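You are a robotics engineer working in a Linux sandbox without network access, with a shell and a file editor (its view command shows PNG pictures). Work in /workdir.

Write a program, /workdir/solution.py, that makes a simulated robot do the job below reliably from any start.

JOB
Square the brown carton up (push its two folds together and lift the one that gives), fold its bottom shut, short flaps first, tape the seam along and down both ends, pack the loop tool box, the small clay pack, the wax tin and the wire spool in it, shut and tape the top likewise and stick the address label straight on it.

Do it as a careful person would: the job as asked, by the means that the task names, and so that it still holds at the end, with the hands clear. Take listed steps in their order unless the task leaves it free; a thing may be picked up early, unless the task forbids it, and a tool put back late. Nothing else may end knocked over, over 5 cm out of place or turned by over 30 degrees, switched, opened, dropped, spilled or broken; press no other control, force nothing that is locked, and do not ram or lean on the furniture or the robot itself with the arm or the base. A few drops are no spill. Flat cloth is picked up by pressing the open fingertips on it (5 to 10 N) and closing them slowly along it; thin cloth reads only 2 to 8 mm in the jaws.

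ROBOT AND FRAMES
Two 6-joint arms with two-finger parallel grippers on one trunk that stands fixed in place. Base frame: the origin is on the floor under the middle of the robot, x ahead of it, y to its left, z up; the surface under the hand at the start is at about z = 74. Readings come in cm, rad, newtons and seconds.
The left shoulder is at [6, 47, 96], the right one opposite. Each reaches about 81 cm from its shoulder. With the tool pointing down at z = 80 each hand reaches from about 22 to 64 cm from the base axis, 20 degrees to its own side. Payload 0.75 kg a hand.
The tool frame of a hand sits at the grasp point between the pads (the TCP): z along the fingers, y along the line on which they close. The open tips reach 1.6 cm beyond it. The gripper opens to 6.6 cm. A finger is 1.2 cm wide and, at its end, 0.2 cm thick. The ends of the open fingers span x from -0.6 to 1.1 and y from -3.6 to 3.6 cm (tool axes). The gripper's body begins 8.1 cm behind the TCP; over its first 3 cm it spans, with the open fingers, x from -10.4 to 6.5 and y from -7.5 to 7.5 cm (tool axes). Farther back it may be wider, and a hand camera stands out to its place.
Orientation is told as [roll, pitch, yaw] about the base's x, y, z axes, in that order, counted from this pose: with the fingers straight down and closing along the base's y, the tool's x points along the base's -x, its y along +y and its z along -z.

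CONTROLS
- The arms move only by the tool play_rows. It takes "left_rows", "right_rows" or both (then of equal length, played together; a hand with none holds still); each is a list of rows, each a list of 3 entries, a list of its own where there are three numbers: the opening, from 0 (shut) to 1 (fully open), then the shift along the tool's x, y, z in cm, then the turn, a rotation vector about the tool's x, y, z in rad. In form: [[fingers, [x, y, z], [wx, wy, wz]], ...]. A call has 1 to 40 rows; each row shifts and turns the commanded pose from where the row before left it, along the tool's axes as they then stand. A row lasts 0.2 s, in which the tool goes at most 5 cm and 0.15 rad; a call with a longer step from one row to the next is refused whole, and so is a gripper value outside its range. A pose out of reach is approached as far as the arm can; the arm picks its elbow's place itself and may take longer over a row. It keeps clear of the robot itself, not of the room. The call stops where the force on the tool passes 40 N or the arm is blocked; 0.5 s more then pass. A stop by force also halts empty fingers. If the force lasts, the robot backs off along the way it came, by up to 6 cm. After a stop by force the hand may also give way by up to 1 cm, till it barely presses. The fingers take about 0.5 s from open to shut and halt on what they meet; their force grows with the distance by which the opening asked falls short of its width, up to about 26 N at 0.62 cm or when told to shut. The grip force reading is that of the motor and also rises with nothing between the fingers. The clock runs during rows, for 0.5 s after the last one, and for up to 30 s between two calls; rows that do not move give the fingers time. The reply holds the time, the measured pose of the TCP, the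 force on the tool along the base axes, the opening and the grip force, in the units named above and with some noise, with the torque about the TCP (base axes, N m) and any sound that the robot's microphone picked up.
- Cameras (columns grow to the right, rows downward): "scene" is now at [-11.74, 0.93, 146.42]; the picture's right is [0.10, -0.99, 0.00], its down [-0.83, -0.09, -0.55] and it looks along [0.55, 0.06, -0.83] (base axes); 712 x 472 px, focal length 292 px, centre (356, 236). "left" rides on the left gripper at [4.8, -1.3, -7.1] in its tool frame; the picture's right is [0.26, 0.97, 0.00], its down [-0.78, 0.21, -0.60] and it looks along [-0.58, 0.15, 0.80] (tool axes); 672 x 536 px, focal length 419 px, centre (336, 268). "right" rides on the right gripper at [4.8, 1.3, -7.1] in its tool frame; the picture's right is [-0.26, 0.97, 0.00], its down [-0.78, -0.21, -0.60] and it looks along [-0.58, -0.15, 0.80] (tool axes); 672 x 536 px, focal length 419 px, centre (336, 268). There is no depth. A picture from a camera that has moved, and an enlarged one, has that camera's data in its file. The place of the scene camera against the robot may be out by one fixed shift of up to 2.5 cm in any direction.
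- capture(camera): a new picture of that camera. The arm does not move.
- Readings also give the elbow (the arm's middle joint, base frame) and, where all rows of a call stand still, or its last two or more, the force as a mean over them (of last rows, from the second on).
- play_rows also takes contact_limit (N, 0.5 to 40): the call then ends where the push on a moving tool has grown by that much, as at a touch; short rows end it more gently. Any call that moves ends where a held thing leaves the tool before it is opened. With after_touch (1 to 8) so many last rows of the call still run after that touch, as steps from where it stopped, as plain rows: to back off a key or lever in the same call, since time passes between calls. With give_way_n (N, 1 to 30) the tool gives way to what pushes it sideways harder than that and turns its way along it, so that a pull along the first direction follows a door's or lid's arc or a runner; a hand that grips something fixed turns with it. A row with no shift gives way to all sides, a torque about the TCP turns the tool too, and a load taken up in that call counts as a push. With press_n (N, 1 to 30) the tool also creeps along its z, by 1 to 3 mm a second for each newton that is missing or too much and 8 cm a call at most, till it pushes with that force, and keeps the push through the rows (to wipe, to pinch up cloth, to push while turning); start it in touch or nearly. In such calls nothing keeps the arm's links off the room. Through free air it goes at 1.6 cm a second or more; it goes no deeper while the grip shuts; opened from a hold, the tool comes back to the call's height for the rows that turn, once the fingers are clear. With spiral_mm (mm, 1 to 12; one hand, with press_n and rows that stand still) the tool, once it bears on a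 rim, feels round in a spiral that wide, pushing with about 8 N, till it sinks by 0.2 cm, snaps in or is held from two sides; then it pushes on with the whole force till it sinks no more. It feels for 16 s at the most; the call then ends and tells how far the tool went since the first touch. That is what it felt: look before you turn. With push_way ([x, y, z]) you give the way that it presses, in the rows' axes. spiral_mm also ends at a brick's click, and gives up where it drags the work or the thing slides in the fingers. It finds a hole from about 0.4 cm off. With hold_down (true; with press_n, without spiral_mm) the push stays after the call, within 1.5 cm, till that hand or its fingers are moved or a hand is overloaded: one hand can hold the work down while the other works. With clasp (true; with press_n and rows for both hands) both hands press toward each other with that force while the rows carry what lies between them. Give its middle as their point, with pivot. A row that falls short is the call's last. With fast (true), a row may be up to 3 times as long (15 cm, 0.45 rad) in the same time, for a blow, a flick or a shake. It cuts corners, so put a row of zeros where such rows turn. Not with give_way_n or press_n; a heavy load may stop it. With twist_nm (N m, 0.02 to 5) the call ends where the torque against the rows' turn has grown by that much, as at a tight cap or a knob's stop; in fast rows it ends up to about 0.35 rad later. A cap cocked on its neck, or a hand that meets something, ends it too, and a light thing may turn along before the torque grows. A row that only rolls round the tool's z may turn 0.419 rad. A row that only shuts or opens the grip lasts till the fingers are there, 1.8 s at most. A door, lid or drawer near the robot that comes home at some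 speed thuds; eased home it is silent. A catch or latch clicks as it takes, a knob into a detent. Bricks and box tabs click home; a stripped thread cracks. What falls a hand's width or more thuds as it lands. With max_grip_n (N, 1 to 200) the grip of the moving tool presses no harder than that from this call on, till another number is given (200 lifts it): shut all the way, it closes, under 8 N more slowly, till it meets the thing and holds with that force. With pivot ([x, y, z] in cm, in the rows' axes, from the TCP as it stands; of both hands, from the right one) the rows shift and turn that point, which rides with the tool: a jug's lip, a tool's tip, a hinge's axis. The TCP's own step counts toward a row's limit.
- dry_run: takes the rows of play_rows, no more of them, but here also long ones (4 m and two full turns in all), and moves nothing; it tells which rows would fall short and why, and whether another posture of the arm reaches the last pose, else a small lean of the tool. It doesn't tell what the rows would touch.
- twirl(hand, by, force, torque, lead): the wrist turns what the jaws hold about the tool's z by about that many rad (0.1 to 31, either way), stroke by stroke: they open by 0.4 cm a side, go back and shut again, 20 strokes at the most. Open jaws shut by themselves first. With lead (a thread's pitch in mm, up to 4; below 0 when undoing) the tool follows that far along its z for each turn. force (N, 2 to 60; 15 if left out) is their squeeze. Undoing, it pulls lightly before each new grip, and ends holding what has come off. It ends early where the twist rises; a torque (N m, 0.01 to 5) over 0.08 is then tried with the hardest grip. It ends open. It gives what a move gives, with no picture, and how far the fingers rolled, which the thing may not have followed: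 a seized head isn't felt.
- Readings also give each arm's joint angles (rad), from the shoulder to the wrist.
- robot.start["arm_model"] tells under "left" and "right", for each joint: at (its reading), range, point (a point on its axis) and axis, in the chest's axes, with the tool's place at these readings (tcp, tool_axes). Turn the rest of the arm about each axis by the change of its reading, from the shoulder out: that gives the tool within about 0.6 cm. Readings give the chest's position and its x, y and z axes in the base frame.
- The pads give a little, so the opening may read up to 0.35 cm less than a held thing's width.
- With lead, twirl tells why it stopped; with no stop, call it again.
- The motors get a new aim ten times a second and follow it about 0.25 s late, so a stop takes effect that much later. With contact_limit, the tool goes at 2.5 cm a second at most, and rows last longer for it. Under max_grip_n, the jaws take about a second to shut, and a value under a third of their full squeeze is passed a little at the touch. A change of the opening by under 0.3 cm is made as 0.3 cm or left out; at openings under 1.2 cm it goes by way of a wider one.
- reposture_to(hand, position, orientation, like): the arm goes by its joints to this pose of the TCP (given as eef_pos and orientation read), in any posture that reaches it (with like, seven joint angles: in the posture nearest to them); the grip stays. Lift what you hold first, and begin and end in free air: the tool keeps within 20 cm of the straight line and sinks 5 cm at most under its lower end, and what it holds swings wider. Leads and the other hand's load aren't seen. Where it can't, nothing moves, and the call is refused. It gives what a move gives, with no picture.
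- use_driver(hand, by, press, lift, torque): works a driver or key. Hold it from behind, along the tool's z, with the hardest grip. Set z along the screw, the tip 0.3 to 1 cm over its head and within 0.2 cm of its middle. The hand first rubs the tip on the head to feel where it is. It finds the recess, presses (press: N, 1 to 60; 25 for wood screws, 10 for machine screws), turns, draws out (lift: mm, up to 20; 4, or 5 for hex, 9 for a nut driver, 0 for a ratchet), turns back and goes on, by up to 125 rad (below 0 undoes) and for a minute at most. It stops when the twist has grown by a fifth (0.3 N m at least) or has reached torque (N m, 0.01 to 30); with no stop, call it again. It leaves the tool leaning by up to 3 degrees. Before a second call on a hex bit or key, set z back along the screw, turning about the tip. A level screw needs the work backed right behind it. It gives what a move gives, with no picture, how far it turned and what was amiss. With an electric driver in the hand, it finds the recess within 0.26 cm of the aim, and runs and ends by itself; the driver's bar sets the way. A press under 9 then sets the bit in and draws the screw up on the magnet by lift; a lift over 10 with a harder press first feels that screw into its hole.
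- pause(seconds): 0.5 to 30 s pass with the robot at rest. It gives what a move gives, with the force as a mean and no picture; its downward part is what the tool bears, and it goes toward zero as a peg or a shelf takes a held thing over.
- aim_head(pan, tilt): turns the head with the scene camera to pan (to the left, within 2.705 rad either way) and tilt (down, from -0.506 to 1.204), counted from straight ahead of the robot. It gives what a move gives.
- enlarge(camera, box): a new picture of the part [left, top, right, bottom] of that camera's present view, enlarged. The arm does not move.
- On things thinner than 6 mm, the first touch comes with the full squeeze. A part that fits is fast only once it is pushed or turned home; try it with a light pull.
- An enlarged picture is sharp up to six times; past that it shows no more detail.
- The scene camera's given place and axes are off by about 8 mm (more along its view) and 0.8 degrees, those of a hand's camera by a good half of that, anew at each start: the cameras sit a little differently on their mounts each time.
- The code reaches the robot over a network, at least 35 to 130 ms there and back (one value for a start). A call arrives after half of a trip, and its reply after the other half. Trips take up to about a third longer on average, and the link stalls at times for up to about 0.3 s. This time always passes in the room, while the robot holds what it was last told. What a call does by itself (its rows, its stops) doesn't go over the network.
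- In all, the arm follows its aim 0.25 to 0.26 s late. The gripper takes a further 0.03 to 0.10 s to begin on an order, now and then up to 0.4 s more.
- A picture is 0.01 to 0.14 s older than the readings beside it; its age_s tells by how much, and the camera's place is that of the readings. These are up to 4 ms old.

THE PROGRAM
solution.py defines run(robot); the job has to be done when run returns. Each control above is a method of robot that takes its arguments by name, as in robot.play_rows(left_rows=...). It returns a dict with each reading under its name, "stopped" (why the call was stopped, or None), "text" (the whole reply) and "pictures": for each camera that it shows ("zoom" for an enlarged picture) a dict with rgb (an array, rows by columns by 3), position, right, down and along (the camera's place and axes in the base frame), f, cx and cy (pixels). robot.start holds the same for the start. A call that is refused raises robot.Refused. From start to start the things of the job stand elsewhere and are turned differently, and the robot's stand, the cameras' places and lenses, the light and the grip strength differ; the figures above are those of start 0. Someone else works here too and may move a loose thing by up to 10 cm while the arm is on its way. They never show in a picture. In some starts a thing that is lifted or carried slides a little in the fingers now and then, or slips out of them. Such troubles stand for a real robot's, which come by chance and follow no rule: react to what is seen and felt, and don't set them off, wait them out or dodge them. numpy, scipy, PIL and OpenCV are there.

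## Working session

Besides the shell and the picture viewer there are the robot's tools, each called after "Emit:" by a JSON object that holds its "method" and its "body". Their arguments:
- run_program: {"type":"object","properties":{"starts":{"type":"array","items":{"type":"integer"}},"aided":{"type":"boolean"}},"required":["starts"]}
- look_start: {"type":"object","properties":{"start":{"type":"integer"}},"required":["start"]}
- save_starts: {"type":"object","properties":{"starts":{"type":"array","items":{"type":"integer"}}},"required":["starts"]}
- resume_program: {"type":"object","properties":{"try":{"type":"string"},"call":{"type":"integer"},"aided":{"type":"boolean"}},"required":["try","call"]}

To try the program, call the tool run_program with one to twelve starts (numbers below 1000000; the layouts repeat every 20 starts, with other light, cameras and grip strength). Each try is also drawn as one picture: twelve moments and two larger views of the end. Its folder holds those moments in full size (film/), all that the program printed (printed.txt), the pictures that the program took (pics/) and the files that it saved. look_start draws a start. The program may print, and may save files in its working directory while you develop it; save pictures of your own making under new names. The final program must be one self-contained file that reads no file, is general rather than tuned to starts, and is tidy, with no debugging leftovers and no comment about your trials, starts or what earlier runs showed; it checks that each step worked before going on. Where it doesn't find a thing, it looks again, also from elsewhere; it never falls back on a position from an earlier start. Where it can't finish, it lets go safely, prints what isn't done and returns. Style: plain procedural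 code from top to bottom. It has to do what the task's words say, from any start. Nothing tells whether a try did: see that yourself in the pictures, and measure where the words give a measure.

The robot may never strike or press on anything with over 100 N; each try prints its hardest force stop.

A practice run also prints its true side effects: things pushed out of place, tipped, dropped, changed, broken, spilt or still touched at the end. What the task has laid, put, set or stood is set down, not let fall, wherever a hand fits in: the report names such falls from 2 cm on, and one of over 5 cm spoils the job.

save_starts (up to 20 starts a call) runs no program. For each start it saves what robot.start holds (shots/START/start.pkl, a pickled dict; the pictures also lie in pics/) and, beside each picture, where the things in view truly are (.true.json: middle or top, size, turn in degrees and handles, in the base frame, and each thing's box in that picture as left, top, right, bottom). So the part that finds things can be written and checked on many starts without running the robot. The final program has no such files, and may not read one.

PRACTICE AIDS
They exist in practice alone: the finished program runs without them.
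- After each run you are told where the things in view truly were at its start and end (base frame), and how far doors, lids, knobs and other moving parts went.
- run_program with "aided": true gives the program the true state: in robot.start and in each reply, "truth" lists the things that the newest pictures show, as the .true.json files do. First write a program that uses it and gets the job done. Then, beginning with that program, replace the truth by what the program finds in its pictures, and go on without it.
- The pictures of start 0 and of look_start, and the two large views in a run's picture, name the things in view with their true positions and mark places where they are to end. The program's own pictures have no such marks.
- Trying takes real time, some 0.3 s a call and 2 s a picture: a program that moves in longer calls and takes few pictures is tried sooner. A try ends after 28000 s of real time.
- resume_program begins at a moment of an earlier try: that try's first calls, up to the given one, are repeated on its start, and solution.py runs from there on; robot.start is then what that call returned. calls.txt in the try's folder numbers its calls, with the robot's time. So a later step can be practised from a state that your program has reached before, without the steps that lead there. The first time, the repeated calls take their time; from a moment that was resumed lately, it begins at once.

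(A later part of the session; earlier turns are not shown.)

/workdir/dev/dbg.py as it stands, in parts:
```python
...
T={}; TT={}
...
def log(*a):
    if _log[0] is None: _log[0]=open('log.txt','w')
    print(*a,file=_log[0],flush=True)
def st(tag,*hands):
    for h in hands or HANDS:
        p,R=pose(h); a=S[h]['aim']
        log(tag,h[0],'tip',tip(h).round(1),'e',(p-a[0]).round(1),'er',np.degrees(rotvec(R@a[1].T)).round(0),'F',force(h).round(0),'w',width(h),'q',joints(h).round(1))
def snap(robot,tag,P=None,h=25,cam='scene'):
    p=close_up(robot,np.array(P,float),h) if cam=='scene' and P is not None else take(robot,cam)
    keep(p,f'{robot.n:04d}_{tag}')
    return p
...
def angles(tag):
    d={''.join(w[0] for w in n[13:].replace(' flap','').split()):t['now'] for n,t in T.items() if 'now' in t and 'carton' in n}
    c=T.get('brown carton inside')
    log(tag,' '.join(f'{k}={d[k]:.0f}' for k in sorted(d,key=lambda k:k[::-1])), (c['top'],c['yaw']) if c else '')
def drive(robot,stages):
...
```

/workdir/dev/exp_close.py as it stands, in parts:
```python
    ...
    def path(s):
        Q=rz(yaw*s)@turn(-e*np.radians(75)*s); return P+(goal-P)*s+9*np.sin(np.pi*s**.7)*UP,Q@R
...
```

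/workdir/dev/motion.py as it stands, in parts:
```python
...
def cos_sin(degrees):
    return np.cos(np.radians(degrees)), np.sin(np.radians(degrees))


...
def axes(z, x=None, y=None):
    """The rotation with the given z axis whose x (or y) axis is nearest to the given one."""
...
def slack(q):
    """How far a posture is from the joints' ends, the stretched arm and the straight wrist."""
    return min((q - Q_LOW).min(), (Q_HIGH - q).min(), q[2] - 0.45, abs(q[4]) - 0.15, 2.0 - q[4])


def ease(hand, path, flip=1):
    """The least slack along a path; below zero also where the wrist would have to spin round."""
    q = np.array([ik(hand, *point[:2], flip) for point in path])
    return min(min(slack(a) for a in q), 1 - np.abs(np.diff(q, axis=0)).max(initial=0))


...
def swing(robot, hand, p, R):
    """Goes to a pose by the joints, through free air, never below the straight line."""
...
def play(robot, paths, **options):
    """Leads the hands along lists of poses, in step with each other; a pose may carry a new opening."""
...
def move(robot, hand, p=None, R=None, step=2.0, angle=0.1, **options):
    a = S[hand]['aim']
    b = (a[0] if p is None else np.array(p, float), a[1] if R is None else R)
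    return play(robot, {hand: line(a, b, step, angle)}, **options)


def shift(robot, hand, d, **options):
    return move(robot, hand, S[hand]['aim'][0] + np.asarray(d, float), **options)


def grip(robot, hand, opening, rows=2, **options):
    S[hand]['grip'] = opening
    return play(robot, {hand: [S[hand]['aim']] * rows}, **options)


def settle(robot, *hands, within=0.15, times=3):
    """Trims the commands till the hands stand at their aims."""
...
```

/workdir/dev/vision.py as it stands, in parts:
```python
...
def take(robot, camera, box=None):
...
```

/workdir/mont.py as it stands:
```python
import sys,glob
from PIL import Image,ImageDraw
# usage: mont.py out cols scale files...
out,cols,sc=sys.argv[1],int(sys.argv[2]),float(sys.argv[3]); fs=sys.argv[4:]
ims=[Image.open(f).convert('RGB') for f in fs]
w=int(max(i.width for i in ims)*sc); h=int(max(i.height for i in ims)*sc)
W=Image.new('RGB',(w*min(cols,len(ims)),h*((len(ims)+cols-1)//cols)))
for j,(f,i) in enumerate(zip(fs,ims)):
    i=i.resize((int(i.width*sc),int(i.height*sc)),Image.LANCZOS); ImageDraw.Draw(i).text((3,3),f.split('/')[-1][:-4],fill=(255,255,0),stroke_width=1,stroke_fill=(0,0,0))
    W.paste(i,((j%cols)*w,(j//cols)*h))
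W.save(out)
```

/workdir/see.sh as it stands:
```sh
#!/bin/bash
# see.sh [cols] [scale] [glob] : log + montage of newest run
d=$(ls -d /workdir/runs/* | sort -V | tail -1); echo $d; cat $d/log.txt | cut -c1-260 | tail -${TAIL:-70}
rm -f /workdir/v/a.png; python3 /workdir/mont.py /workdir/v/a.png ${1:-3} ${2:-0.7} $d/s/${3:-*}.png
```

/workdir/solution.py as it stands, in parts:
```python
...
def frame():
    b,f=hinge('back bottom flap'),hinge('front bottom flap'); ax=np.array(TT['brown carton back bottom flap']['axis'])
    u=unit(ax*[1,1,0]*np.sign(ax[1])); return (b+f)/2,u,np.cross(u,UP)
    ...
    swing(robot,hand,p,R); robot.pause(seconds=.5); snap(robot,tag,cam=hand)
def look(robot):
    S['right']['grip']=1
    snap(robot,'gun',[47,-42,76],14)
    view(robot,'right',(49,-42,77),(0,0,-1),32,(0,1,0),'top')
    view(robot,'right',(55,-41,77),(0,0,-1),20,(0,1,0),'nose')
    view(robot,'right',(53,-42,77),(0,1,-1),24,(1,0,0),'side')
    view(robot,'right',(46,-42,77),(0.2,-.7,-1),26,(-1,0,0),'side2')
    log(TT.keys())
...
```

View /workdir/v/a.png

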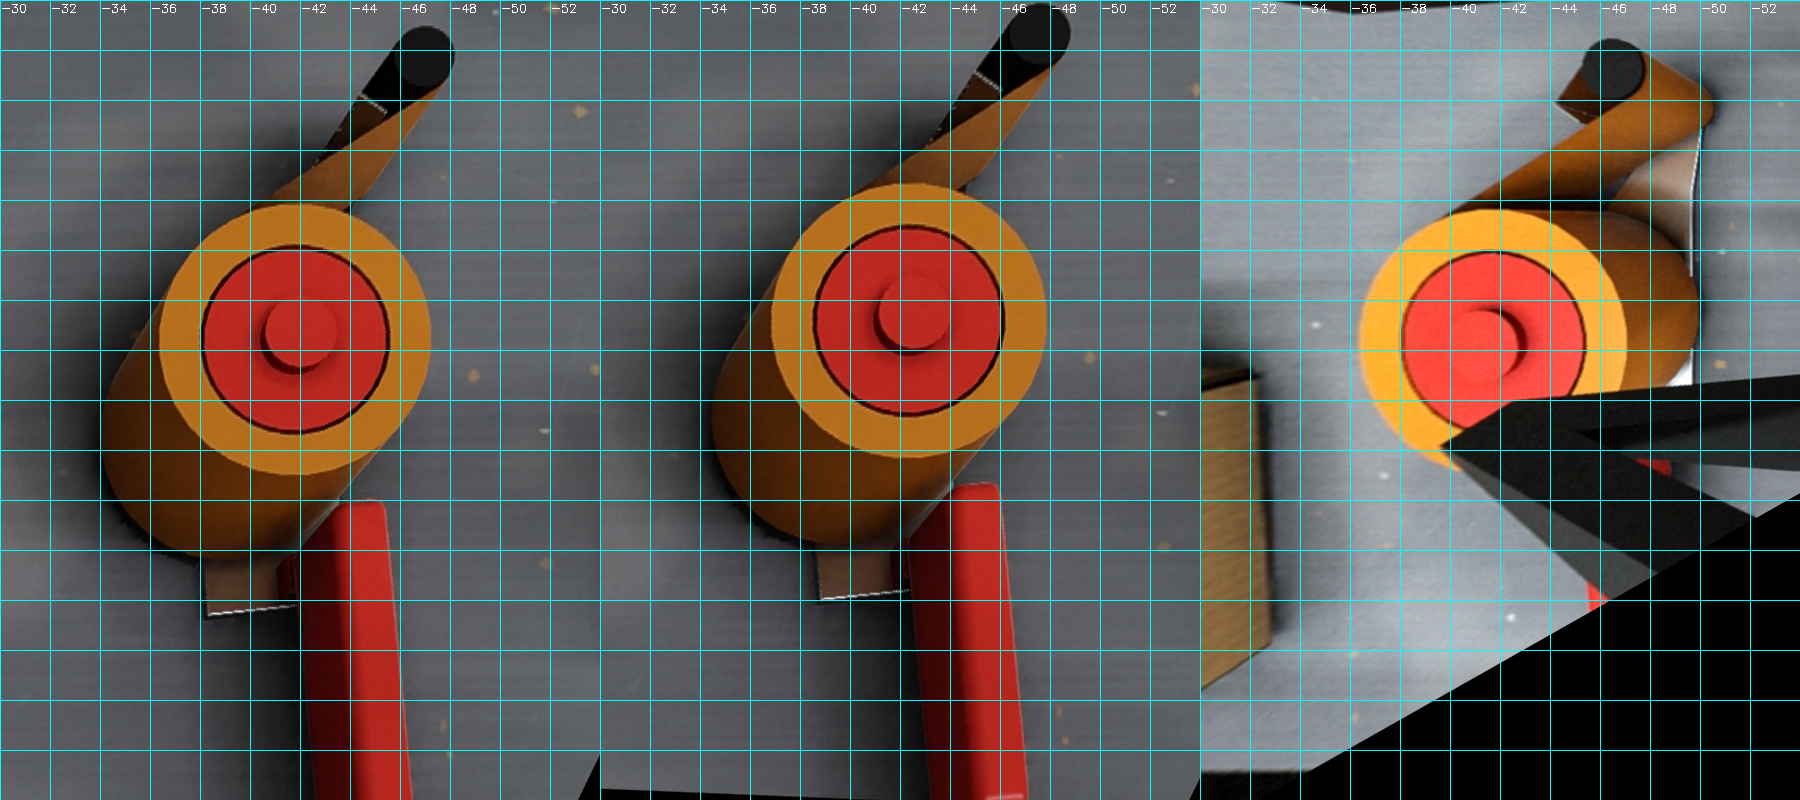

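```bash
cd /workdir; python3 - <<'E'
s=open('solution.py').read()
s=s[:s.index('def look')]+'''ROLLER=vec(-18.5,-3.17,-.7)
def gunpose(c,a,travel):
    cs,sn=cos_sin(a); R=axes(np.cross(travel,UP),x=UP*cs+travel*sn); return np.array(c)-R@ROLLER,R
def gun(robot):
    shift(robot,'left',-.4*UP)
    R0=rz(5)@DOWN; P=vec(40.8,-45.15,76.3); S['right']['grip']=.8
    swing(robot,'right',P+12*UP,R0); move(robot,'right',P+4*UP); settle(robot,'right'); move(robot,'right',P,step=1); grip(robot,'right',0,4); st('shut','right')
    snap(robot,'shut',cam='right')
    nose=ROLLER+vec(-1,0,2.9); N=P+R0@nose; path=[]
    for t in np.linspace(0,1,25)[1:]:
        R=rz(5)@ry(65*min(1,t*1.3))@rx(90*t)@DOWN
        path.append((N+(min(1,3*t)+10*max(0,t-.7)/.3)*UP-R@nose,R))
    log('ease',ease('right',path))
    play(robot,{'right':path[:12]}); snap(robot,'half',[52,-42,85],20); S['right']['load']=(4.5,vec(-8,1.5,-.4))
    play(robot,{'right':path[12:]}); snap(robot,'up',[52,-42,88],20); st('up','right')
    c,u,v=frame(); p,R=gunpose(c-17*u-2*UP,-10,u); log(p,ik('right',p,R))
    move(robot,'right',p,R); settle(robot,'right'); st('hang','right'); snap(robot,'hang',cam='right'); snap(robot,'hang',c-17*u+6*UP,18)
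def tape1(robot):
    take(robot,'scene'); c,u,v=frame(); c=c+.2*UP; E=c-11.35*u
    def go(tag,d,a,step=.5):
        move(robot,'right',*gunpose(E+d[0]*u+d[1]*UP,a,u),step=step); st(tag,'right'); snap(robot,tag,E+max(0,d[0])*u+2*UP,11); angles(tag); log(T.keys()-TT.keys())
    move(robot,'right',*gunpose(E-3*u-5.5*UP,-10,u)); settle(robot,'right')
    go('touch',(-.2,-5.5),-10); go('up',(-.2,-1),-10); go('edge',(0,.8),0); go('top',(3,.7),15); go('top2',(9,.7),15)
    snap(robot,'l',cam='left')
def run(robot): drive(robot,[calib,drag,sq1,sq2,sq3,stand,short1,short2,over,long1,hold,gun,tape1])
'''
open('solution.py','w').write(s)
E
```

```text
(no output)
```

Emit:
{"method": "resume_program", "body": {"try": "045_start6", "call": 247, "aided": true}}

```text
start 6: the program ran to its end; ended at 401 s after 36 calls; force stops 0; side effects: kit carton back bottom is still touched; kit carton front bottom is still touched; kit gun is still touched; picture: runs/047_start6/film.png
truly, at the start (base frame, cm): brown carton middle [43.0, -10.7, 74.2], turned -80.0 degrees; loop tool box middle [42.2, 18.3, 75.2], turned 100.0 degrees; brown carton inside top [38.9, -11.4, 81.8], turned -80.0 degrees; small clay pack middle [31.9, 14.1, 75.6], turned -54.0 degrees; wax tin middle [39.5, 36.2, 75.3], turned -137.0 degrees; wire spool middle [30.4, 30.6, 75.7], turned 36.0 degrees; address label middle [55.0, 20.1, 81.5], turned -83.0 degrees; brown carton left bottom flap middle [34.3, -8.7, 74.8], turned to 0.0 degrees (shut 90.0, open 0.0); lid middle [41.0, 47.5, 84.6], turned -90.0 degrees; brown carton front bottom flap middle [34.5, -12.2, 74.2], turned to 0.0 degrees (shut 90.0, open 0.0); brown carton left wall middle [42.4, -7.2, 74.8], turned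 to 2.0 degrees (shut 90.0, open 0.0); brown carton left top flap middle [50.5, -5.8, 74.8], turned to 0.0 degrees (shut 90.0, open 0.0); brown carton front top flap middle [51.5, -9.2, 74.2], turned to 0.0 degrees (shut 90.0, open 0.0); shellac tub middle [41.0, 47.5, 79.4], turned -90.0 degrees; brown carton back bottom flap middle [37.1, -27.0, 75.1], turned to 0.0 degrees (shut 90.0, open 0.0); brown carton back wall middle [45.6, -25.5, 75.1], turned to 178.0 degrees (shut 90.0, open 0.0)
truly, at the end (base frame, cm): brown carton middle [27.8, -12.5, 86.4], turned -87.0 degrees; loop tool box middle [42.2, 18.4, 75.2], turned 100.0 degrees; brown carton inside top [35.5, -12.1, 90.6], turned -87.0 degrees; small clay pack middle [32.0, 16.1, 75.6], turned -51.0 degrees; wax tin middle [39.5, 36.2, 75.3], turned -137.0 degrees; wire spool middle [30.4, 30.6, 75.7], turned 36.0 degrees; address label middle [55.0, 20.1, 81.5], turned -83.0 degrees; brown carton left bottom flap middle [35.1, -4.8, 90.8], turned to 90.0 degrees (shut 90.0, open 0.0); brown carton left wall middle [34.9, -1.0, 86.4], turned to 89.5 degrees (shut 90.0, open 0.0); red tape gun middle [39.3, -38.6, 98.3], turned 58.0 degrees; brown carton back bottom flap middle [39.3, -12.0, 91.2], turned to 90.3 degrees (shut 90.0, open 0.0); brown carton front bottom flap middle [31.6, -12.3, 91.2], turned to 90.3 degrees (shut 90.0, open 0.0); brown carton back wall middle [43.2, -11.8, 86.4], turned to 90.5 degrees (shut 90.0, open 0.0); brown carton left top flap middle [34.9, -1.0, 78.2], turned to 0.3 degrees (shut 90.0, open 0.0); brown carton right bottom flap middle [35.9, -19.5, 90.7], turned to 91.7 degrees (shut 90.0, open 0.0); brown carton back top flap middle [43.1, -11.8, 77.8], turned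 to 0.3 degrees (shut 90.0, open 0.0)
truly, parts that move: brown carton left bottom flap turns from 90 (shut) to 0 (open) degrees: 0 at the start, 0 to 90 on the way, 90 at the end; brown carton front bottom flap turns from 90 (shut) to 0 (open) degrees: 0 at the start, 0 to 90.3 on the way, 90.3 at the end; brown carton left wall turns from 90 (shut) to 0 (open) degrees: 2 at the start, 2 to 89.5 on the way, 89.5 at the end; brown carton left top flap turns from 90 (shut) to 0 (open) degrees: 0 at the start, 0 to 0.3 on the way, 0.3 at the end; brown carton front top flap turns from 90 (shut) to 0 (open) degrees: 0 at the start, 0 to 1.1 on the way, 1.1 at the end; brown carton back bottom flap turns from 90 (shut) to 0 (open) degrees: 0 at the start, 0 to 90.3 on the way, 90.3 at the end; brown carton back wall turns from 90 (shut) to 0 (open) degrees: 178 at the start, 90.5 to 178 on the way, 90.5 at the end; brown carton right bottom flap turns from 90 (shut) to 0 (open) degrees: 91.7 at the start, 91.7 to 91.7 on the way, 91.7 at the end
```

```bash
cd /workdir; ./see.sh 4 0.65
```

```text
/workdir/runs/047_start6
shut r tip [ 40.5 -45.3  74.5] e [-0.1 -0.1 -0.2] er [-0.  1. -0.] F [ 2.  0. 10.] w 2.18 q [ 0.1  0.4  2.1 -0.   0.6 -0. ]
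ease -0.3235823026245437
  [258] TEXT ['right hand out of reach, approached as far as the arm can: row 1 (row 1: joint 5 at its end (1 is at the shoulder); short by 0.5 cm and 0.017 rad)']
up r tip [ 48.5 -45.8  90.8] e [0. 0. 0.] er [0. 0. 0.] F [ 2. -1. -2.] w 2.18 q [-0.3  0.9  1.   0.7  2.1  0.1]
[ 38.36 -35.12 106.87] [ 0.72 -0.42  2.67 -2.25  0.92 -0.48]
  [261] TEXT ['right hand out of reach, approached as far as the arm can: row 23 (row 23: joint 4 at its end (1 is at the shoulder); short by 1.2 cm and 0.087 rad)']
hang r tip [ 41.5 -36.4 105.1] e [0. 0. 0.] er [0. 0. 0.] F [ 0.  0. -2.] w 2.18 q [ 0.2 -0.3  2.8  3.   0.9  0.1]
== done gun call 264 t 389.2
  [266] TEXT ['right hand out of reach, approached as far as the arm can: row 1 (row 1: joint 4 at its end (1 is at the shoulder); short by 1.5 cm and 0.07 rad)']
  [268] TEXT ['right hand out of reach, approached as far as the arm can: row 1 (row 1: joint 4 at its end (1 is at the shoulder); short by 0.9 cm and 0.035 rad)']
touch r tip [ 41.5 -36.4 104.4] e [0. 0. 0.] er [0. 0. 0.] F [ 0.  0. -2.] w 2.18 q [ 0.2 -0.3  2.8  3.   0.9  0.1]
touch bb=90 fb=90 lb=90 rb=92 bt=0 lt=0 bw=90 lw=90 ([35.5, -12.1, 90.6], -87.0)
set()
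  [271] TEXT ['right hand out of reach, approached as far as the arm can: row 1 (row 1: joint 4 at its end (1 is at the shoulder); short by 1.0 cm and 0.035 rad)']
up r tip [ 41.5 -36.5 104. ] e [0. 0. 0.] er [0. 0. 0.] F [ 1.  1. -0.] w 2.18 q [ 0.2 -0.3  2.8  3.   0.9  0.1]
up bb=90 fb=90 lb=90 rb=92 bt=0 lt=0 bw=90 lw=90 ([35.5, -12.1, 90.6], -87.0)
set()
  [274] TEXT ['right hand out of reach, approached as far as the arm can: row 1 (row 1: joint 4 at its end (1 is at the shoulder); short by 1.1 cm and 0.035 rad)']
edge r tip [ 41.6 -36.5 103.6] e [0. 0. 0.] er [0. 0. 0.] F [0. 0. 0.] w 2.18 q [ 0.2 -0.3  2.8  3.   0.9  0.1]
edge bb=90 fb=90 lb=90 rb=92 bt=0 lt=0 bw=90 lw=90 ([35.5, -12.1, 90.6], -87.0)
set()
  [277] TEXT ['right hand out of reach, approached as far as the arm can: row 1 (row 1: joint 4 at its end (1 is at the shoulder); short by 1.1 cm and 0.035 rad)']
top r tip [ 41.6 -36.5 103.3] e [0. 0. 0.] er [0. 0. 0.] F [ 0. -0. -2.] w 2.18 q [ 0.2 -0.3  2.8  3.   0.9  0.1]
top bb=90 fb=90 lb=90 rb=92 bt=0 lt=0 bw=90 lw=90 ([35.5, -12.1, 90.6], -87.0)
set()
  [280] TEXT ['right hand out of reach, approached as far as the arm can: row 1 (row 1: joint 4 at its end (1 is at the shoulder); short by 1.1 cm and 0.035 rad)']
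top2 r tip [ 41.6 -36.6 102.8] e [0. 0. 0.] er [0. 0. 0.] F [0. 0. 0.] w 2.18 q [ 0.2 -0.3  2.8  3.   0.9  0.1]
top2 bb=90 fb=90 lb=90 rb=92 bt=0 lt=0 bw=90 lw=90 ([35.5, -12.1, 90.6], -87.0)
set()
== done tape1 call 283 t 400.4
```

View /workdir/v/a.png

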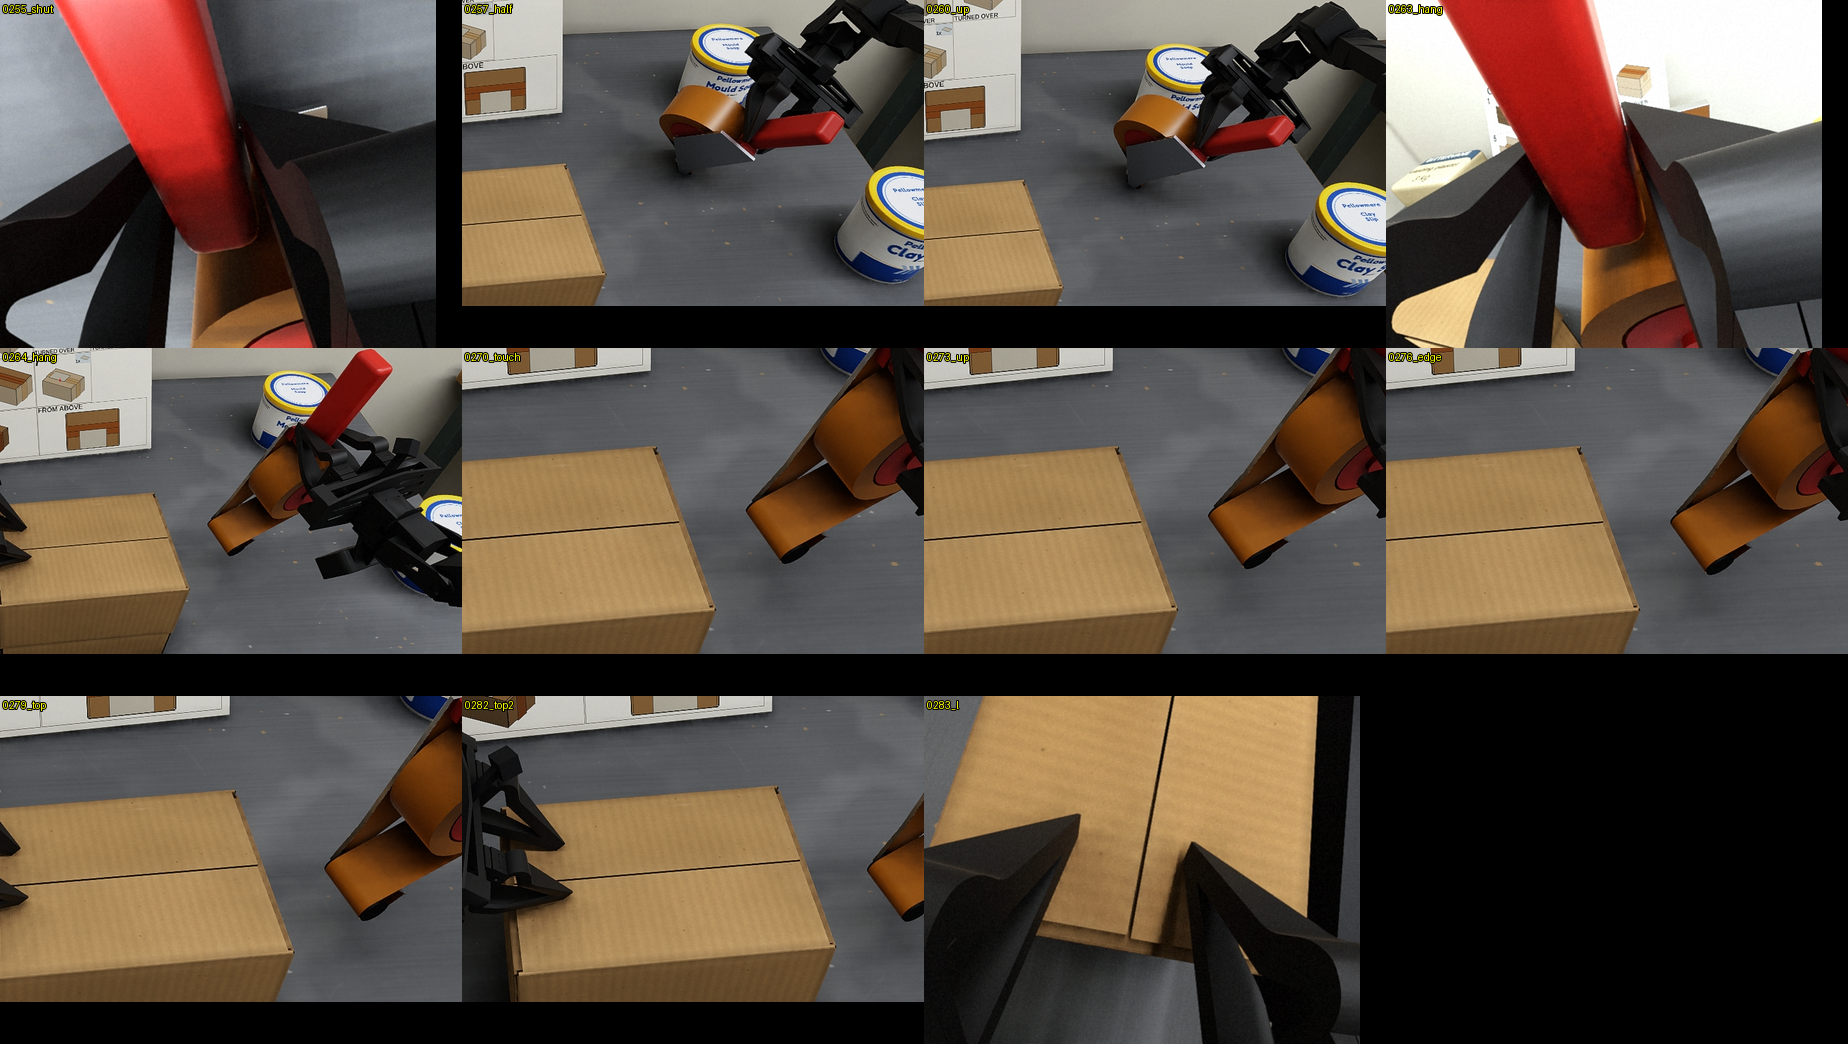

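```bash
cd /workdir; cat > dev/t2.py <<'E'
import sys; sys.path.insert(0,'/workdir/dev')
from dbg import *
ROLLER=vec(-18.5,-3.17,-.7)
def facing(al,be,a):
    c,s=cos_sin(a); return rz(al)@ry(be)@axes([1,0,0],x=[0,s,c])
def lowest(R):
    z=R[2]; return z@ROLLER-2.7*abs(z[2])-1.25*np.hypot(z[0],z[1])
def chain(keys,n=10):
    return [k for a,b in zip(keys,keys[1:]) for k in np.linspace(a,b,n+1)[1:]]
for gx,gy in ((40.8,-45.15),(50,-40),(40,-55),(50,-55),(40,-40)):
    P=vec(gx,gy,76.3); R0=facing(95,90,90); N=P+R0@ROLLER; path=[]
    for al,be,a in chain([(95,90,90),(75,50,65),(60,22,35)]):
        R=facing(al,be,a); p=N-R@ROLLER; p[2]=74-lowest(R); path.append((p,R))
    print(gx,gy,ease('right',path).round(2),path[9][0],ik('right',*path[9]),path[-1][0],ik('right',*path[-1]))
    keys=[(*path[-1][0],60,22,35),(52,-42,108,55,20,10),(56,-38,120,30,18,0),(50,-30,120,8,18,0),(42,-30,116,3,10,-5),(38.4,-35,107,3,0,-10)]
    path=[(k[:3],facing(*k[3:])) for k in chain(np.array(keys))]
    print('   ',ease('right',path).round(2)); 
for p in path[::4]: print(p[0],ik('right',*p))
E
python3 dev/t2.py
```

```text
40.8 -45.15 0.47 [ 46.84 -34.36  83.21] [ 0.01  0.42  2.    1.02  0.81 -0.06] [ 56.07 -36.62  91.64] [-0.14  0.49  1.84  1.53  1.03  0.29]
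    -4.97
50 -40 0.5 [ 56.04 -29.21  83.21] [0.11 0.65 1.56 0.9  0.87 0.23] [ 65.27 -31.47  91.64] [-0.01  0.72  1.39  1.46  0.95  0.55]
    -4.97
40 -55 0.49 [ 46.04 -44.21  83.21] [-0.26  0.43  1.98  0.9   0.96 -0.18] [ 55.27 -46.47  91.64] [-0.37  0.53  1.76  1.37  1.21  0.31]
    -4.97
50 -55 0.43 [ 56.04 -44.21  83.21] [-0.2   0.67  1.52  0.82  1.08  0.05] [ 65.27 -46.47  91.64] [-0.3   0.8   1.25  1.31  1.21  0.58]
    -4.97
40 -40 0.45 [ 46.04 -29.21  83.21] [ 0.15  0.41  2.02  1.09  0.73 -0.01] [ 55.27 -31.47  91.64] [-0.01  0.46  1.89  1.64  0.94  0.26]
    -4.97
[ 54.94 -32.52  93.28] [-0.04  0.41  1.9   1.6   0.96  0.34]
[ 53.63 -36.74  99.82] [-0.14  0.24  1.92  1.47  1.03  0.7 ]
[ 52.33 -40.95 106.36] [-0.26  0.11  1.86  1.36  1.13  1.06]
[ 53.2 -40.8 111.6] [-0.22  0.01  1.82  1.33  1.    1.35]
[ 54.8 -39.2 116.4] [-0.11 -0.06  1.75  1.23  0.77  1.69]
[ 55.4 -37.2 120. ] [ 0.03 -0.11  1.69  0.95  0.54  2.12]
[ 53. -34. 120.] [ 0.23 -0.2   1.79  0.31  0.32  2.81]
[ 50.6 -30.8 120. ] [ 0.46 -0.23  1.82 -0.73  0.41 -2.37]
[ 47.6 -30.  118.8] [ 0.58 -0.29  1.94 -1.13  0.5  -1.9 ]
[ 44.4 -30.  117.2] [ 0.68 -0.37  2.09 -1.42  0.6  -1.55]
[ 41.64 -30.5  115.1 ] [ 0.77 -0.42  2.25 -1.63  0.71 -1.26]
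[ 40.2 -32.5 111.5] [ 0.75 -0.45  2.45 -1.92  0.75 -0.9 ]
[ 38.76 -34.5  107.9 ] [ 0.73 -0.43  2.63 -2.18  0.87 -0.56]
```

```bash
cd /workdir; cat > dev/t2.py <<'E'
import sys; sys.path.insert(0,'/workdir/dev')
from dbg import *
ROLLER=vec(-18.5,-3.17,-.7); ROLL=vec(-7.8,2.8,-.7)
def facing(al,be,a):
    c,s=cos_sin(a); return rz(al)@ry(be)@axes([1,0,0],x=[0,s,c])
def lowest(R):
    z=R[2]; flat=vec(z[0],z[1],0)/(np.hypot(z[0],z[1])+.02)
    return min((c-r*flat-vec(0,0,2.7*np.sign(z[2])) for c,r in ((ROLLER,1.25),(ROLL,5.3))),key=lambda p:p@z)
def chain(keys,n=10):
    return [k for a,b in zip(keys,keys[1:]) for k in np.linspace(a,b,n+1)[1:]]
for gx,gy in ((50,-40),(40,-55),(50,-55),(40,-40),(40.8,-45.15)):
    p=vec(gx,gy,76.3); R=facing(-85,90,-90); path=[]
    for al,be,a in chain([(-85,90,-90),(-70,50,-75),(-55,20,-42)]):
        R1=facing(al,be,a); l=lowest(R1); p=p+R@l-R1@l; R=R1; p[2]=74.2-R[2]@l; path.append((p,R))
    print(gx,gy,ease('right',path).round(2),path[9][0],ik('right',*path[9]),path[-1][0],ik('right',*path[-1]))
    keys=[(*path[-1][0],-55,20,-42),(42,-48,104,-35,8,-15),(40,-38,107,5,0,-10)]
    p2=[(k[:3],facing(*k[3:])) for k in chain(np.array(keys))]
    print('   ',ease('right',p2).round(2)); 
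for p,R in (path+p2)[::3]: print(p,ik('right',p,R),'wrist',p-20*R[:,2],'end',p+R@vec(10,0,0),'d405',p+R@vec(-9,0,-10))
def gunpose(c,a,travel):
    cs,sn=cos_sin(a); R=axes(np.cross(travel,UP),x=UP*cs+travel*sn); return np.array(c)-R@ROLLER,R
for c,yaw in (((36,-13),0),((36,-13),10),((42,-13),0),((42,-18),0),((42,-13),-10)):
  for top in (91.4,84):
    u=rz(yaw)@vec(0,1,0); C=vec(*c,top)
    out=[]
    for d,z,a in ((-12.6,-5.5,-10),(0,1.2,15),(12.6,-5,45),(12.6,-5,20)):
        p,R=gunpose(C+d*u+z*UP,a,u); out.append(ik('right',p,R))
    print(c,yaw,top,*out,[slack(q).round(2) for q in out])
E
python3 dev/t2.py
```

```text
50 -40 0.35 [ 54.02 -39.41  82.07] [ 0.42  0.69  1.52 -0.78  1.14  0.23] [ 59.81 -33.73  86.97] [ 0.59  0.87  1.29 -1.29  1.36 -0.28]
    0.42
40 -55 0.45 [ 44.02 -54.41  82.07] [ 0.14  0.37  2.15 -1.08  0.79  0.38] [ 49.81 -48.73  86.97] [ 0.39  0.51  2.07 -1.56  1.16  0.13]
    0.42
50 -55 0.52 [ 54.02 -54.41  82.07] [ 0.11  0.59  1.72 -0.93  0.89  0.13] [ 59.81 -48.73  86.97] [ 0.31  0.7   1.65 -1.52  1.11 -0.12]
    0.42
40 -40 0.49 [ 44.02 -39.41  82.07] [ 0.53  0.48  1.94 -0.82  1.05  0.46] [ 49.81 -33.73  86.97] [ 0.71  0.67  1.72 -1.26  1.38 -0.03]
    0.42
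40.8 -45.15 0.47 [ 44.82 -44.56  82.07] [ 0.4   0.44  2.01 -0.9   0.96  0.42] [ 50.61 -38.88  86.97] [ 0.61  0.62  1.84 -1.35  1.3   0.02]
    0.42
[ 41.19 -45.36  76.69] [ 0.09  0.42  2.1  -0.12  0.62  0.04] wrist [ 41.03 -43.98  96.64] end [ 31.29 -46.76  76.71] d405 [ 50.02 -43.42  86.65]
[ 42.48 -45.65  78.48] [ 0.19  0.41  2.06 -0.43  0.72  0.23] wrist [ 41.43 -40.24  97.7 ] end [ 32.91 -48.54  78.76] d405 [ 50.57 -40.35  87.83]
[ 43.74 -45.38  80.31] [ 0.29  0.42  2.03 -0.69  0.83  0.35] wrist [ 41.23 -36.34  97.97] end [ 34.7  -49.56  81.17] d405 [ 50.63 -37.1   88.37]
[ 44.82 -44.56  82.07] [ 0.4   0.44  2.01 -0.9   0.96  0.42] wrist [ 40.43 -32.48  97.39] end [ 36.42 -49.73  83.74] d405 [ 50.18 -33.87  88.24]
[ 46.9  -43.65  83.8 ] [ 0.46  0.48  1.96 -1.04  1.06  0.3 ] wrist [ 40.65 -29.91  96.93] end [ 39.8  -49.92  86.98] d405 [ 50.17 -31.13  87.5 ]
[ 48.75 -42.01  85.38] [ 0.52  0.53  1.91 -1.18  1.16  0.18] wrist [ 40.53 -27.17  95.97] end [ 43.03 -48.63  90.22] d405 [ 49.78 -28.62  86.32]
[ 50.22 -39.75  86.64] [ 0.59  0.59  1.86 -1.31  1.27  0.06] wrist [ 40.06 -24.39  94.45] end [ 45.81 -45.96  93.11] d405 [ 49.11 -26.48  84.72]
[ 48.89 -40.71  90.37] [ 0.6   0.47  2.01 -1.44  1.28 -0.06] wrist [ 36.89 -25.89  96.42] end [ 45.78 -46.34  98.03] d405 [ 45.69 -28.22  86.51]
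[ 46.31 -43.44  95.48] [ 0.58  0.24  2.23 -1.58  1.25 -0.2 ] wrist [ 32.58 -29.72 100.32] end [ 44.44 -48.32 104.01] d405 [ 41.13 -32.19  90.23]
[ 43.72 -46.18 100.59] [ 0.53 -0.02  2.4  -1.71  1.19 -0.4 ] wrist [ 28.43 -33.8  104.2 ] end [ 42.84 -49.95 109.81] d405 [ 36.87 -36.59  94.1 ]
[ 41.8 -47.  104.3] [ 0.5  -0.24  2.53 -1.84  1.09 -0.57] wrist [ 24.79 -36.78 106.81] end [ 41.55 -49.77 113.91] d405 [ 33.52 -39.4   96.91]
[ 41.2 -44.  105.2] [ 0.52 -0.32  2.6  -2.02  0.99 -0.53] wrist [ 22.36 -37.51 106.87] end [ 41.24 -46.39 114.91] d405 [ 31.74 -38.6   97.3 ]
[ 40.6 -41.  106.1] [ 0.52 -0.4   2.66 -2.24  0.87 -0.45] wrist [ 20.77 -38.56 106.94] end [ 40.76 -43.03 115.89] d405 [ 30.54 -37.96  97.71]
[ 40. -38. 107.] [ 0.48 -0.45  2.69 -2.56  0.76 -0.27] wrist [ 20.08 -39.74 107.  ] end [ 40.15 -39.73 116.85] d405 [ 29.9  -37.31  98.14]
(36, -13) 0 91.4 [ 0.95 -0.22  2.67 -2.07  1.19 -0.42] [ 1.28  0.15  1.88 -1.7   1.31 -1.35] [ 1.39  1.03  0.7  -1.6   1.39 -2.2 ] [ 1.36  0.66  1.29 -1.65  1.37 -1.53] [np.float64(0.44), np.float64(0.69), np.float64(0.19), np.float64(0.56)]
(36, -13) 0 84 [ 0.95  0.13  2.72 -2.17  1.4  -0.06] [ 1.28  0.29  1.98 -1.76  1.35 -1.12] [ 1.39  1.14  0.73 -1.63  1.39 -2.05] [ 1.36  0.78  1.33 -1.68  1.39 -1.37] [np.float64(0.39), np.float64(0.65), np.float64(0.08), np.float64(0.44)]
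(36, -13) 10 91.4 [ 0.7  -0.22  2.66 -2.5   0.98 -0.22] [ 1.25  0.06  2.01 -1.82  1.14 -1.28] [ 1.44  0.82  1.1  -1.68  1.29 -1.99] [ 1.39  0.54  1.51 -1.74  1.26 -1.41] [np.float64(0.45), np.float64(0.86), np.float64(0.4), np.float64(0.69)]
(36, -13) 10 84 [ 0.7   0.14  2.71 -2.6   1.32  0.03] [ 1.25  0.2   2.11 -1.92  1.21 -1.03] [ 1.44  0.95  1.12 -1.72  1.31 -1.84] [ 1.39  0.67  1.56 -1.79  1.3  -1.23] [np.float64(0.39), np.float64(0.79), np.float64(0.28), np.float64(0.55)]
(42, -13) 0 91.4 [ 0.73 -0.1   2.53 -2.27  1.07 -0.34] [ 1.13  0.22  1.79 -1.77  1.18 -1.36] [ 1.29  1.15  0.45 -1.58  1.29 -2.32] [ 1.25  0.72  1.18 -1.68  1.27 -1.57] [np.float64(0.57), np.float64(0.82), np.float64(0.0), np.float64(0.5)]
(42, -13) 0 84 [ 0.73  0.2   2.58 -2.37  1.3  -0.07] [ 1.13  0.34  1.89 -1.85  1.23 -1.13] [ 1.29  1.25  0.51 -1.62  1.29 -2.16] [ 1.25  0.83  1.23 -1.73  1.29 -1.4 ] [np.float64(0.53), np.float64(0.77), np.float64(-0.02), np.float64(0.39)]
(42, -18) 0 91.4 [ 0.54 -0.19  2.63 -2.48  0.99 -0.23] [ 1.07  0.08  1.98 -1.82  1.14 -1.29] [ 1.26  0.85  1.04 -1.67  1.28 -2.02] [ 1.21  0.56  1.47 -1.73  1.25 -1.43] [np.float64(0.47), np.float64(0.86), np.float64(0.37), np.float64(0.66)]
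(42, -18) 0 84 [ 0.54  0.15  2.68 -2.58  1.31  0.01] [ 1.07  0.23  2.07 -1.92  1.21 -1.04] [ 1.26  0.98  1.06 -1.71  1.3  -1.87] [ 1.21  0.69  1.51 -1.79  1.29 -1.25] [np.float64(0.42), np.float64(0.79), np.float64(0.24), np.float64(0.53)]
(42, -13) -10 91.4 [ 0.94 -0.08  2.51 -1.93  1.28 -0.48] [ 1.15  0.31  1.65 -1.66  1.35 -1.43] [ 1.23  1.28  0.2  -1.56  1.41 -2.45] [ 1.21  0.89  0.86 -1.6   1.39 -1.74] [np.float64(0.6), np.float64(0.65), np.float64(-0.25), np.float64(0.33)]
(42, -13) -10 84 [ 0.94  0.21  2.55 -2.    1.41 -0.17] [ 1.15  0.43  1.74 -1.71  1.37 -1.22] [ 1.23  1.4   0.2  -1.58  1.41 -2.33] [ 1.21  0.99  0.92 -1.63  1.4  -1.57] [np.float64(0.55), np.float64(0.63), np.float64(-0.25), np.float64(0.23)]
```

```bash
cd /workdir; python3 - <<'E'
s=open('solution.py').read()
a=s.index("    nose=ROLLER"); b=s.index("def tape1")
s=s[:a]+'''    path=[]
    for al,be,a,dx,dy in chain([(-85,90,-90,0,0),(-58,50,-75,4,-1),(-35,20,-42,9,-1)]):
        R=facing(al,be,a); p=P+vec(dx,dy,0); p[2]=74.2-R[2]@lowest(R); path.append((p,R))
    log('ease',ease('right',path))
    play(robot,{'right':path[:10]}); snap(robot,'half',[52,-42,85],20)
    play(robot,{'right':path[10:]}); snap(robot,'up',[52,-42,88],20); st('up','right'); S['right']['load']=(4.5,vec(-8.5,1.4,-.4))
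    move(robot,'right',p+vec(-3,0,14),facing(-25,5,-15))
    c,u,v=frame(); p,R=gunpose(c-17*u-2*UP,-10,u); log(p,ik('right',p,R))
    move(robot,'right',p,R); settle(robot,'right'); st('hang','right'); snap(robot,'hang',cam='right'); snap(robot,'hang',c-17*u+6*UP,18)
ROLL=vec(-7.8,2.8,-.7)
def facing(al,be,a):
    c,s=cos_sin(a); return rz(al)@ry(be)@axes([1,0,0],x=[0,s,c])
def lowest(R):
    z=R[2]; flat=vec(z[0],z[1],0)/(np.hypot(z[0],z[1])+.02)
    return min((c-r*flat-vec(0,0,2.7*np.sign(z[2])) for c,r in ((ROLLER,1.25),(ROLL,5.3))),key=lambda p:p@z)
def chain(keys,n=10):
    return [k for a,b in zip(keys,keys[1:]) for k in np.linspace(a,b,n+1)[1:]]
'''+s[b:]
s=s.replace("; log(T.keys()-TT.keys())","")
open('solution.py','w').write(s)
E
```

```text
(no output)
```

Emit:
{"method": "resume_program", "body": {"try": "045_start6", "call": 247, "aided": true}}

```text
start 6: the program ran to its end; ended at 405 s after 30 calls; force stops 0; side effects: kit carton back bottom is still touched; kit carton front bottom is still touched; kit gun is still touched; picture: runs/048_start6/film.png
truly, at the start (base frame, cm): brown carton middle [43.0, -10.7, 74.2], turned -80.0 degrees; loop tool box middle [42.2, 18.3, 75.2], turned 100.0 degrees; brown carton inside top [38.9, -11.4, 81.8], turned -80.0 degrees; small clay pack middle [31.9, 14.1, 75.6], turned -54.0 degrees; wax tin middle [39.5, 36.2, 75.3], turned -137.0 degrees; wire spool middle [30.4, 30.6, 75.7], turned 36.0 degrees; address label middle [55.0, 20.1, 81.5], turned -83.0 degrees; brown carton left bottom flap middle [34.3, -8.7, 74.8], turned to 0.0 degrees (shut 90.0, open 0.0); lid middle [41.0, 47.5, 84.6], turned -90.0 degrees; brown carton front bottom flap middle [34.5,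 -12.2, 74.2], turned to 0.0 degrees (shut 90.0, open 0.0); brown carton left wall middle [42.4, -7.2, 74.8], turned to 2.0 degrees (shut 90.0, open 0.0); brown carton left top flap middle [50.5, -5.8, 74.8], turned to 0.0 degrees (shut 90.0, open 0.0); brown carton front top flap middle [51.5, -9.2, 74.2], turned to 0.0 degrees (shut 90.0, open 0.0); shellac tub middle [41.0, 47.5, 79.4], turned -90.0 degrees; brown carton back bottom flap middle [37.1, -27.0, 75.1], turned to 0.0 degrees (shut 90.0, open 0.0); brown carton back wall middle [45.6, -25.5, 75.1], turned to 178.0 degrees (shut 90.0, open 0.0)
truly, at the end (base frame, cm): brown carton middle [27.8, -12.4, 86.4], turned -87.0 degrees; loop tool box middle [42.2, 18.4, 75.2], turned 100.0 degrees; brown carton inside top [35.5, -12.1, 90.6], turned -87.0 degrees; small clay pack middle [32.0, 16.1, 75.6], turned -51.0 degrees; wax tin middle [39.5, 36.2, 75.3], turned -137.0 degrees; wire spool middle [30.4, 30.6, 75.7], turned 36.0 degrees; address label middle [55.0, 20.1, 81.5], turned -83.0 degrees; brown carton left bottom flap middle [35.1, -4.8, 90.8], turned to 90.0 degrees (shut 90.0, open 0.0); red tape gun middle [35.8, -15.0, 107.7], turned -81.0 degrees; brown carton left wall middle [34.9, -0.9, 86.4], turned to 89.5 degrees (shut 90.0, open 0.0); brown carton back bottom flap middle [39.3, -12.0, 91.2], turned to 90.3 degrees (shut 90.0, open 0.0); brown carton front bottom flap middle [31.6, -12.3, 91.2], turned to 90.3 degrees (shut 90.0, open 0.0); brown carton back wall middle [43.2, -11.8, 86.4], turned to 90.5 degrees (shut 90.0, open 0.0); brown carton left top flap middle [34.9, -1.0, 78.2], turned to 0.3 degrees (shut 90.0, open 0.0); brown carton right bottom flap middle [35.9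, -19.5, 90.7], turned to 91.7 degrees (shut 90.0, open 0.0); brown carton front top flap middle [27.9, -12.4, 77.8], turned to 1.1 degrees (shut 90.0, open 0.0)
truly, parts that move: brown carton left bottom flap turns from 90 (shut) to 0 (open) degrees: 0 at the start, 0 to 90 on the way, 90 at the end; brown carton front bottom flap turns from 90 (shut) to 0 (open) degrees: 0 at the start, 0 to 90.3 on the way, 90.3 at the end; brown carton left wall turns from 90 (shut) to 0 (open) degrees: 2 at the start, 2 to 89.5 on the way, 89.5 at the end; brown carton left top flap turns from 90 (shut) to 0 (open) degrees: 0 at the start, 0 to 0.3 on the way, 0.3 at the end; brown carton front top flap turns from 90 (shut) to 0 (open) degrees: 0 at the start, 0 to 1.1 on the way, 1.1 at the end; brown carton back bottom flap turns from 90 (shut) to 0 (open) degrees: 0 at the start, 0 to 90.3 on the way, 90.3 at the end; brown carton back wall turns from 90 (shut) to 0 (open) degrees: 178 at the start, 90.5 to 178 on the way, 90.5 at the end; brown carton right bottom flap turns from 90 (shut) to 0 (open) degrees: 91.7 at the start, 91.7 to 91.7 on the way, 91.7 at the end
```

```bash
cd /workdir; ./see.sh 4 0.65
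```

```text
/workdir/runs/048_start6
shut r tip [ 40.6 -45.3  74.7] e [ 0.  -0.1 -0.1] er [ 0.  0. -0.] F [ 1. -1.  5.] w 2.19 q [ 0.   0.4  2.1  0.   0.6 -0. ]
ease 0.4728613413088125
up r tip [ 50.8 -47.3  86.2] e [-0.2 -0.1 -0.4] er [ 0.  1. -0.] F [ 2.  1. -0.] w 2.18 q [ 0.4  0.4  2.3 -1.9  1.   0.3]
[ 38.36 -35.12 106.87] [ 0.72 -0.42  2.67 -2.25  0.92 -0.48]
hang r tip [ 39.8 -35.1 107. ] e [-0.1 -0.  -0.1] er [-0.  0.  0.] F [ 4.  3. -7.] w 2.18 q [ 0.7 -0.4  2.7 -2.2  0.9 -0.5]
== done gun call 263 t 387.9
touch r tip [ 39.7 -29.9 103.7] e [ 0.  -0.3 -0.1] er [-2. -0. -0.] F [-2. -9. -2.] w 2.19 q [ 0.9 -0.2  2.6 -2.1  1.2 -0.4]
touch bb=90 fb=90 lb=90 rb=92 lt=0 bw=90 lw=90 rw=90 ([35.5, -12.1, 90.6], -87.0)
up r tip [ 39.7 -29.5 107.8] e [ 0.1  0.1 -0.5] er [-3. -0. -0.] F [  0.  -3. -10.] w 2.19 q [ 0.9 -0.3  2.5 -2.   1.1 -0.6]
up bb=90 fb=90 lb=90 rb=92 ft=1 lt=0 bw=90 lw=90 ([35.5, -12.0, 90.7], -87.0)
edge r tip [ 39.5 -25.8 111.2] e [0.  0.4 0.3] er [-1. -1.  1.] F [-1. -5. -4.] w 2.19 q [ 1.  -0.3  2.4 -1.9  1.1 -0.9]
edge bb=90 fb=90 lb=90 rb=92 ft=1 lt=0 bw=90 lw=90 ([35.5, -12.1, 90.6], -87.0)
top r tip [ 39.  -17.8 111.3] e [-0.1  0.4  0.2] er [-1. -1.  1.] F [-2. -5. -4.] w 2.18 q [ 1.2 -0.1  2.2 -1.8  1.2 -1.2]
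top bb=90 fb=90 lb=90 rb=92 ft=1 lt=0 bw=90 lw=90 ([35.5, -12.1, 90.6], -87.0)
top2 r tip [ 38.6 -11.8 111.5] e [-0.1  0.4  0.4] er [-1. -1.  1.] F [-3. -6. -4.] w 2.18 q [ 1.3  0.1  2.  -1.8  1.2 -1.3]
top2 bb=90 fb=90 lb=90 rb=92 ft=1 lt=0 bw=90 lw=90 ([35.5, -12.1, 90.6], -87.0)
== done tape1 call 277 t 404.8
```

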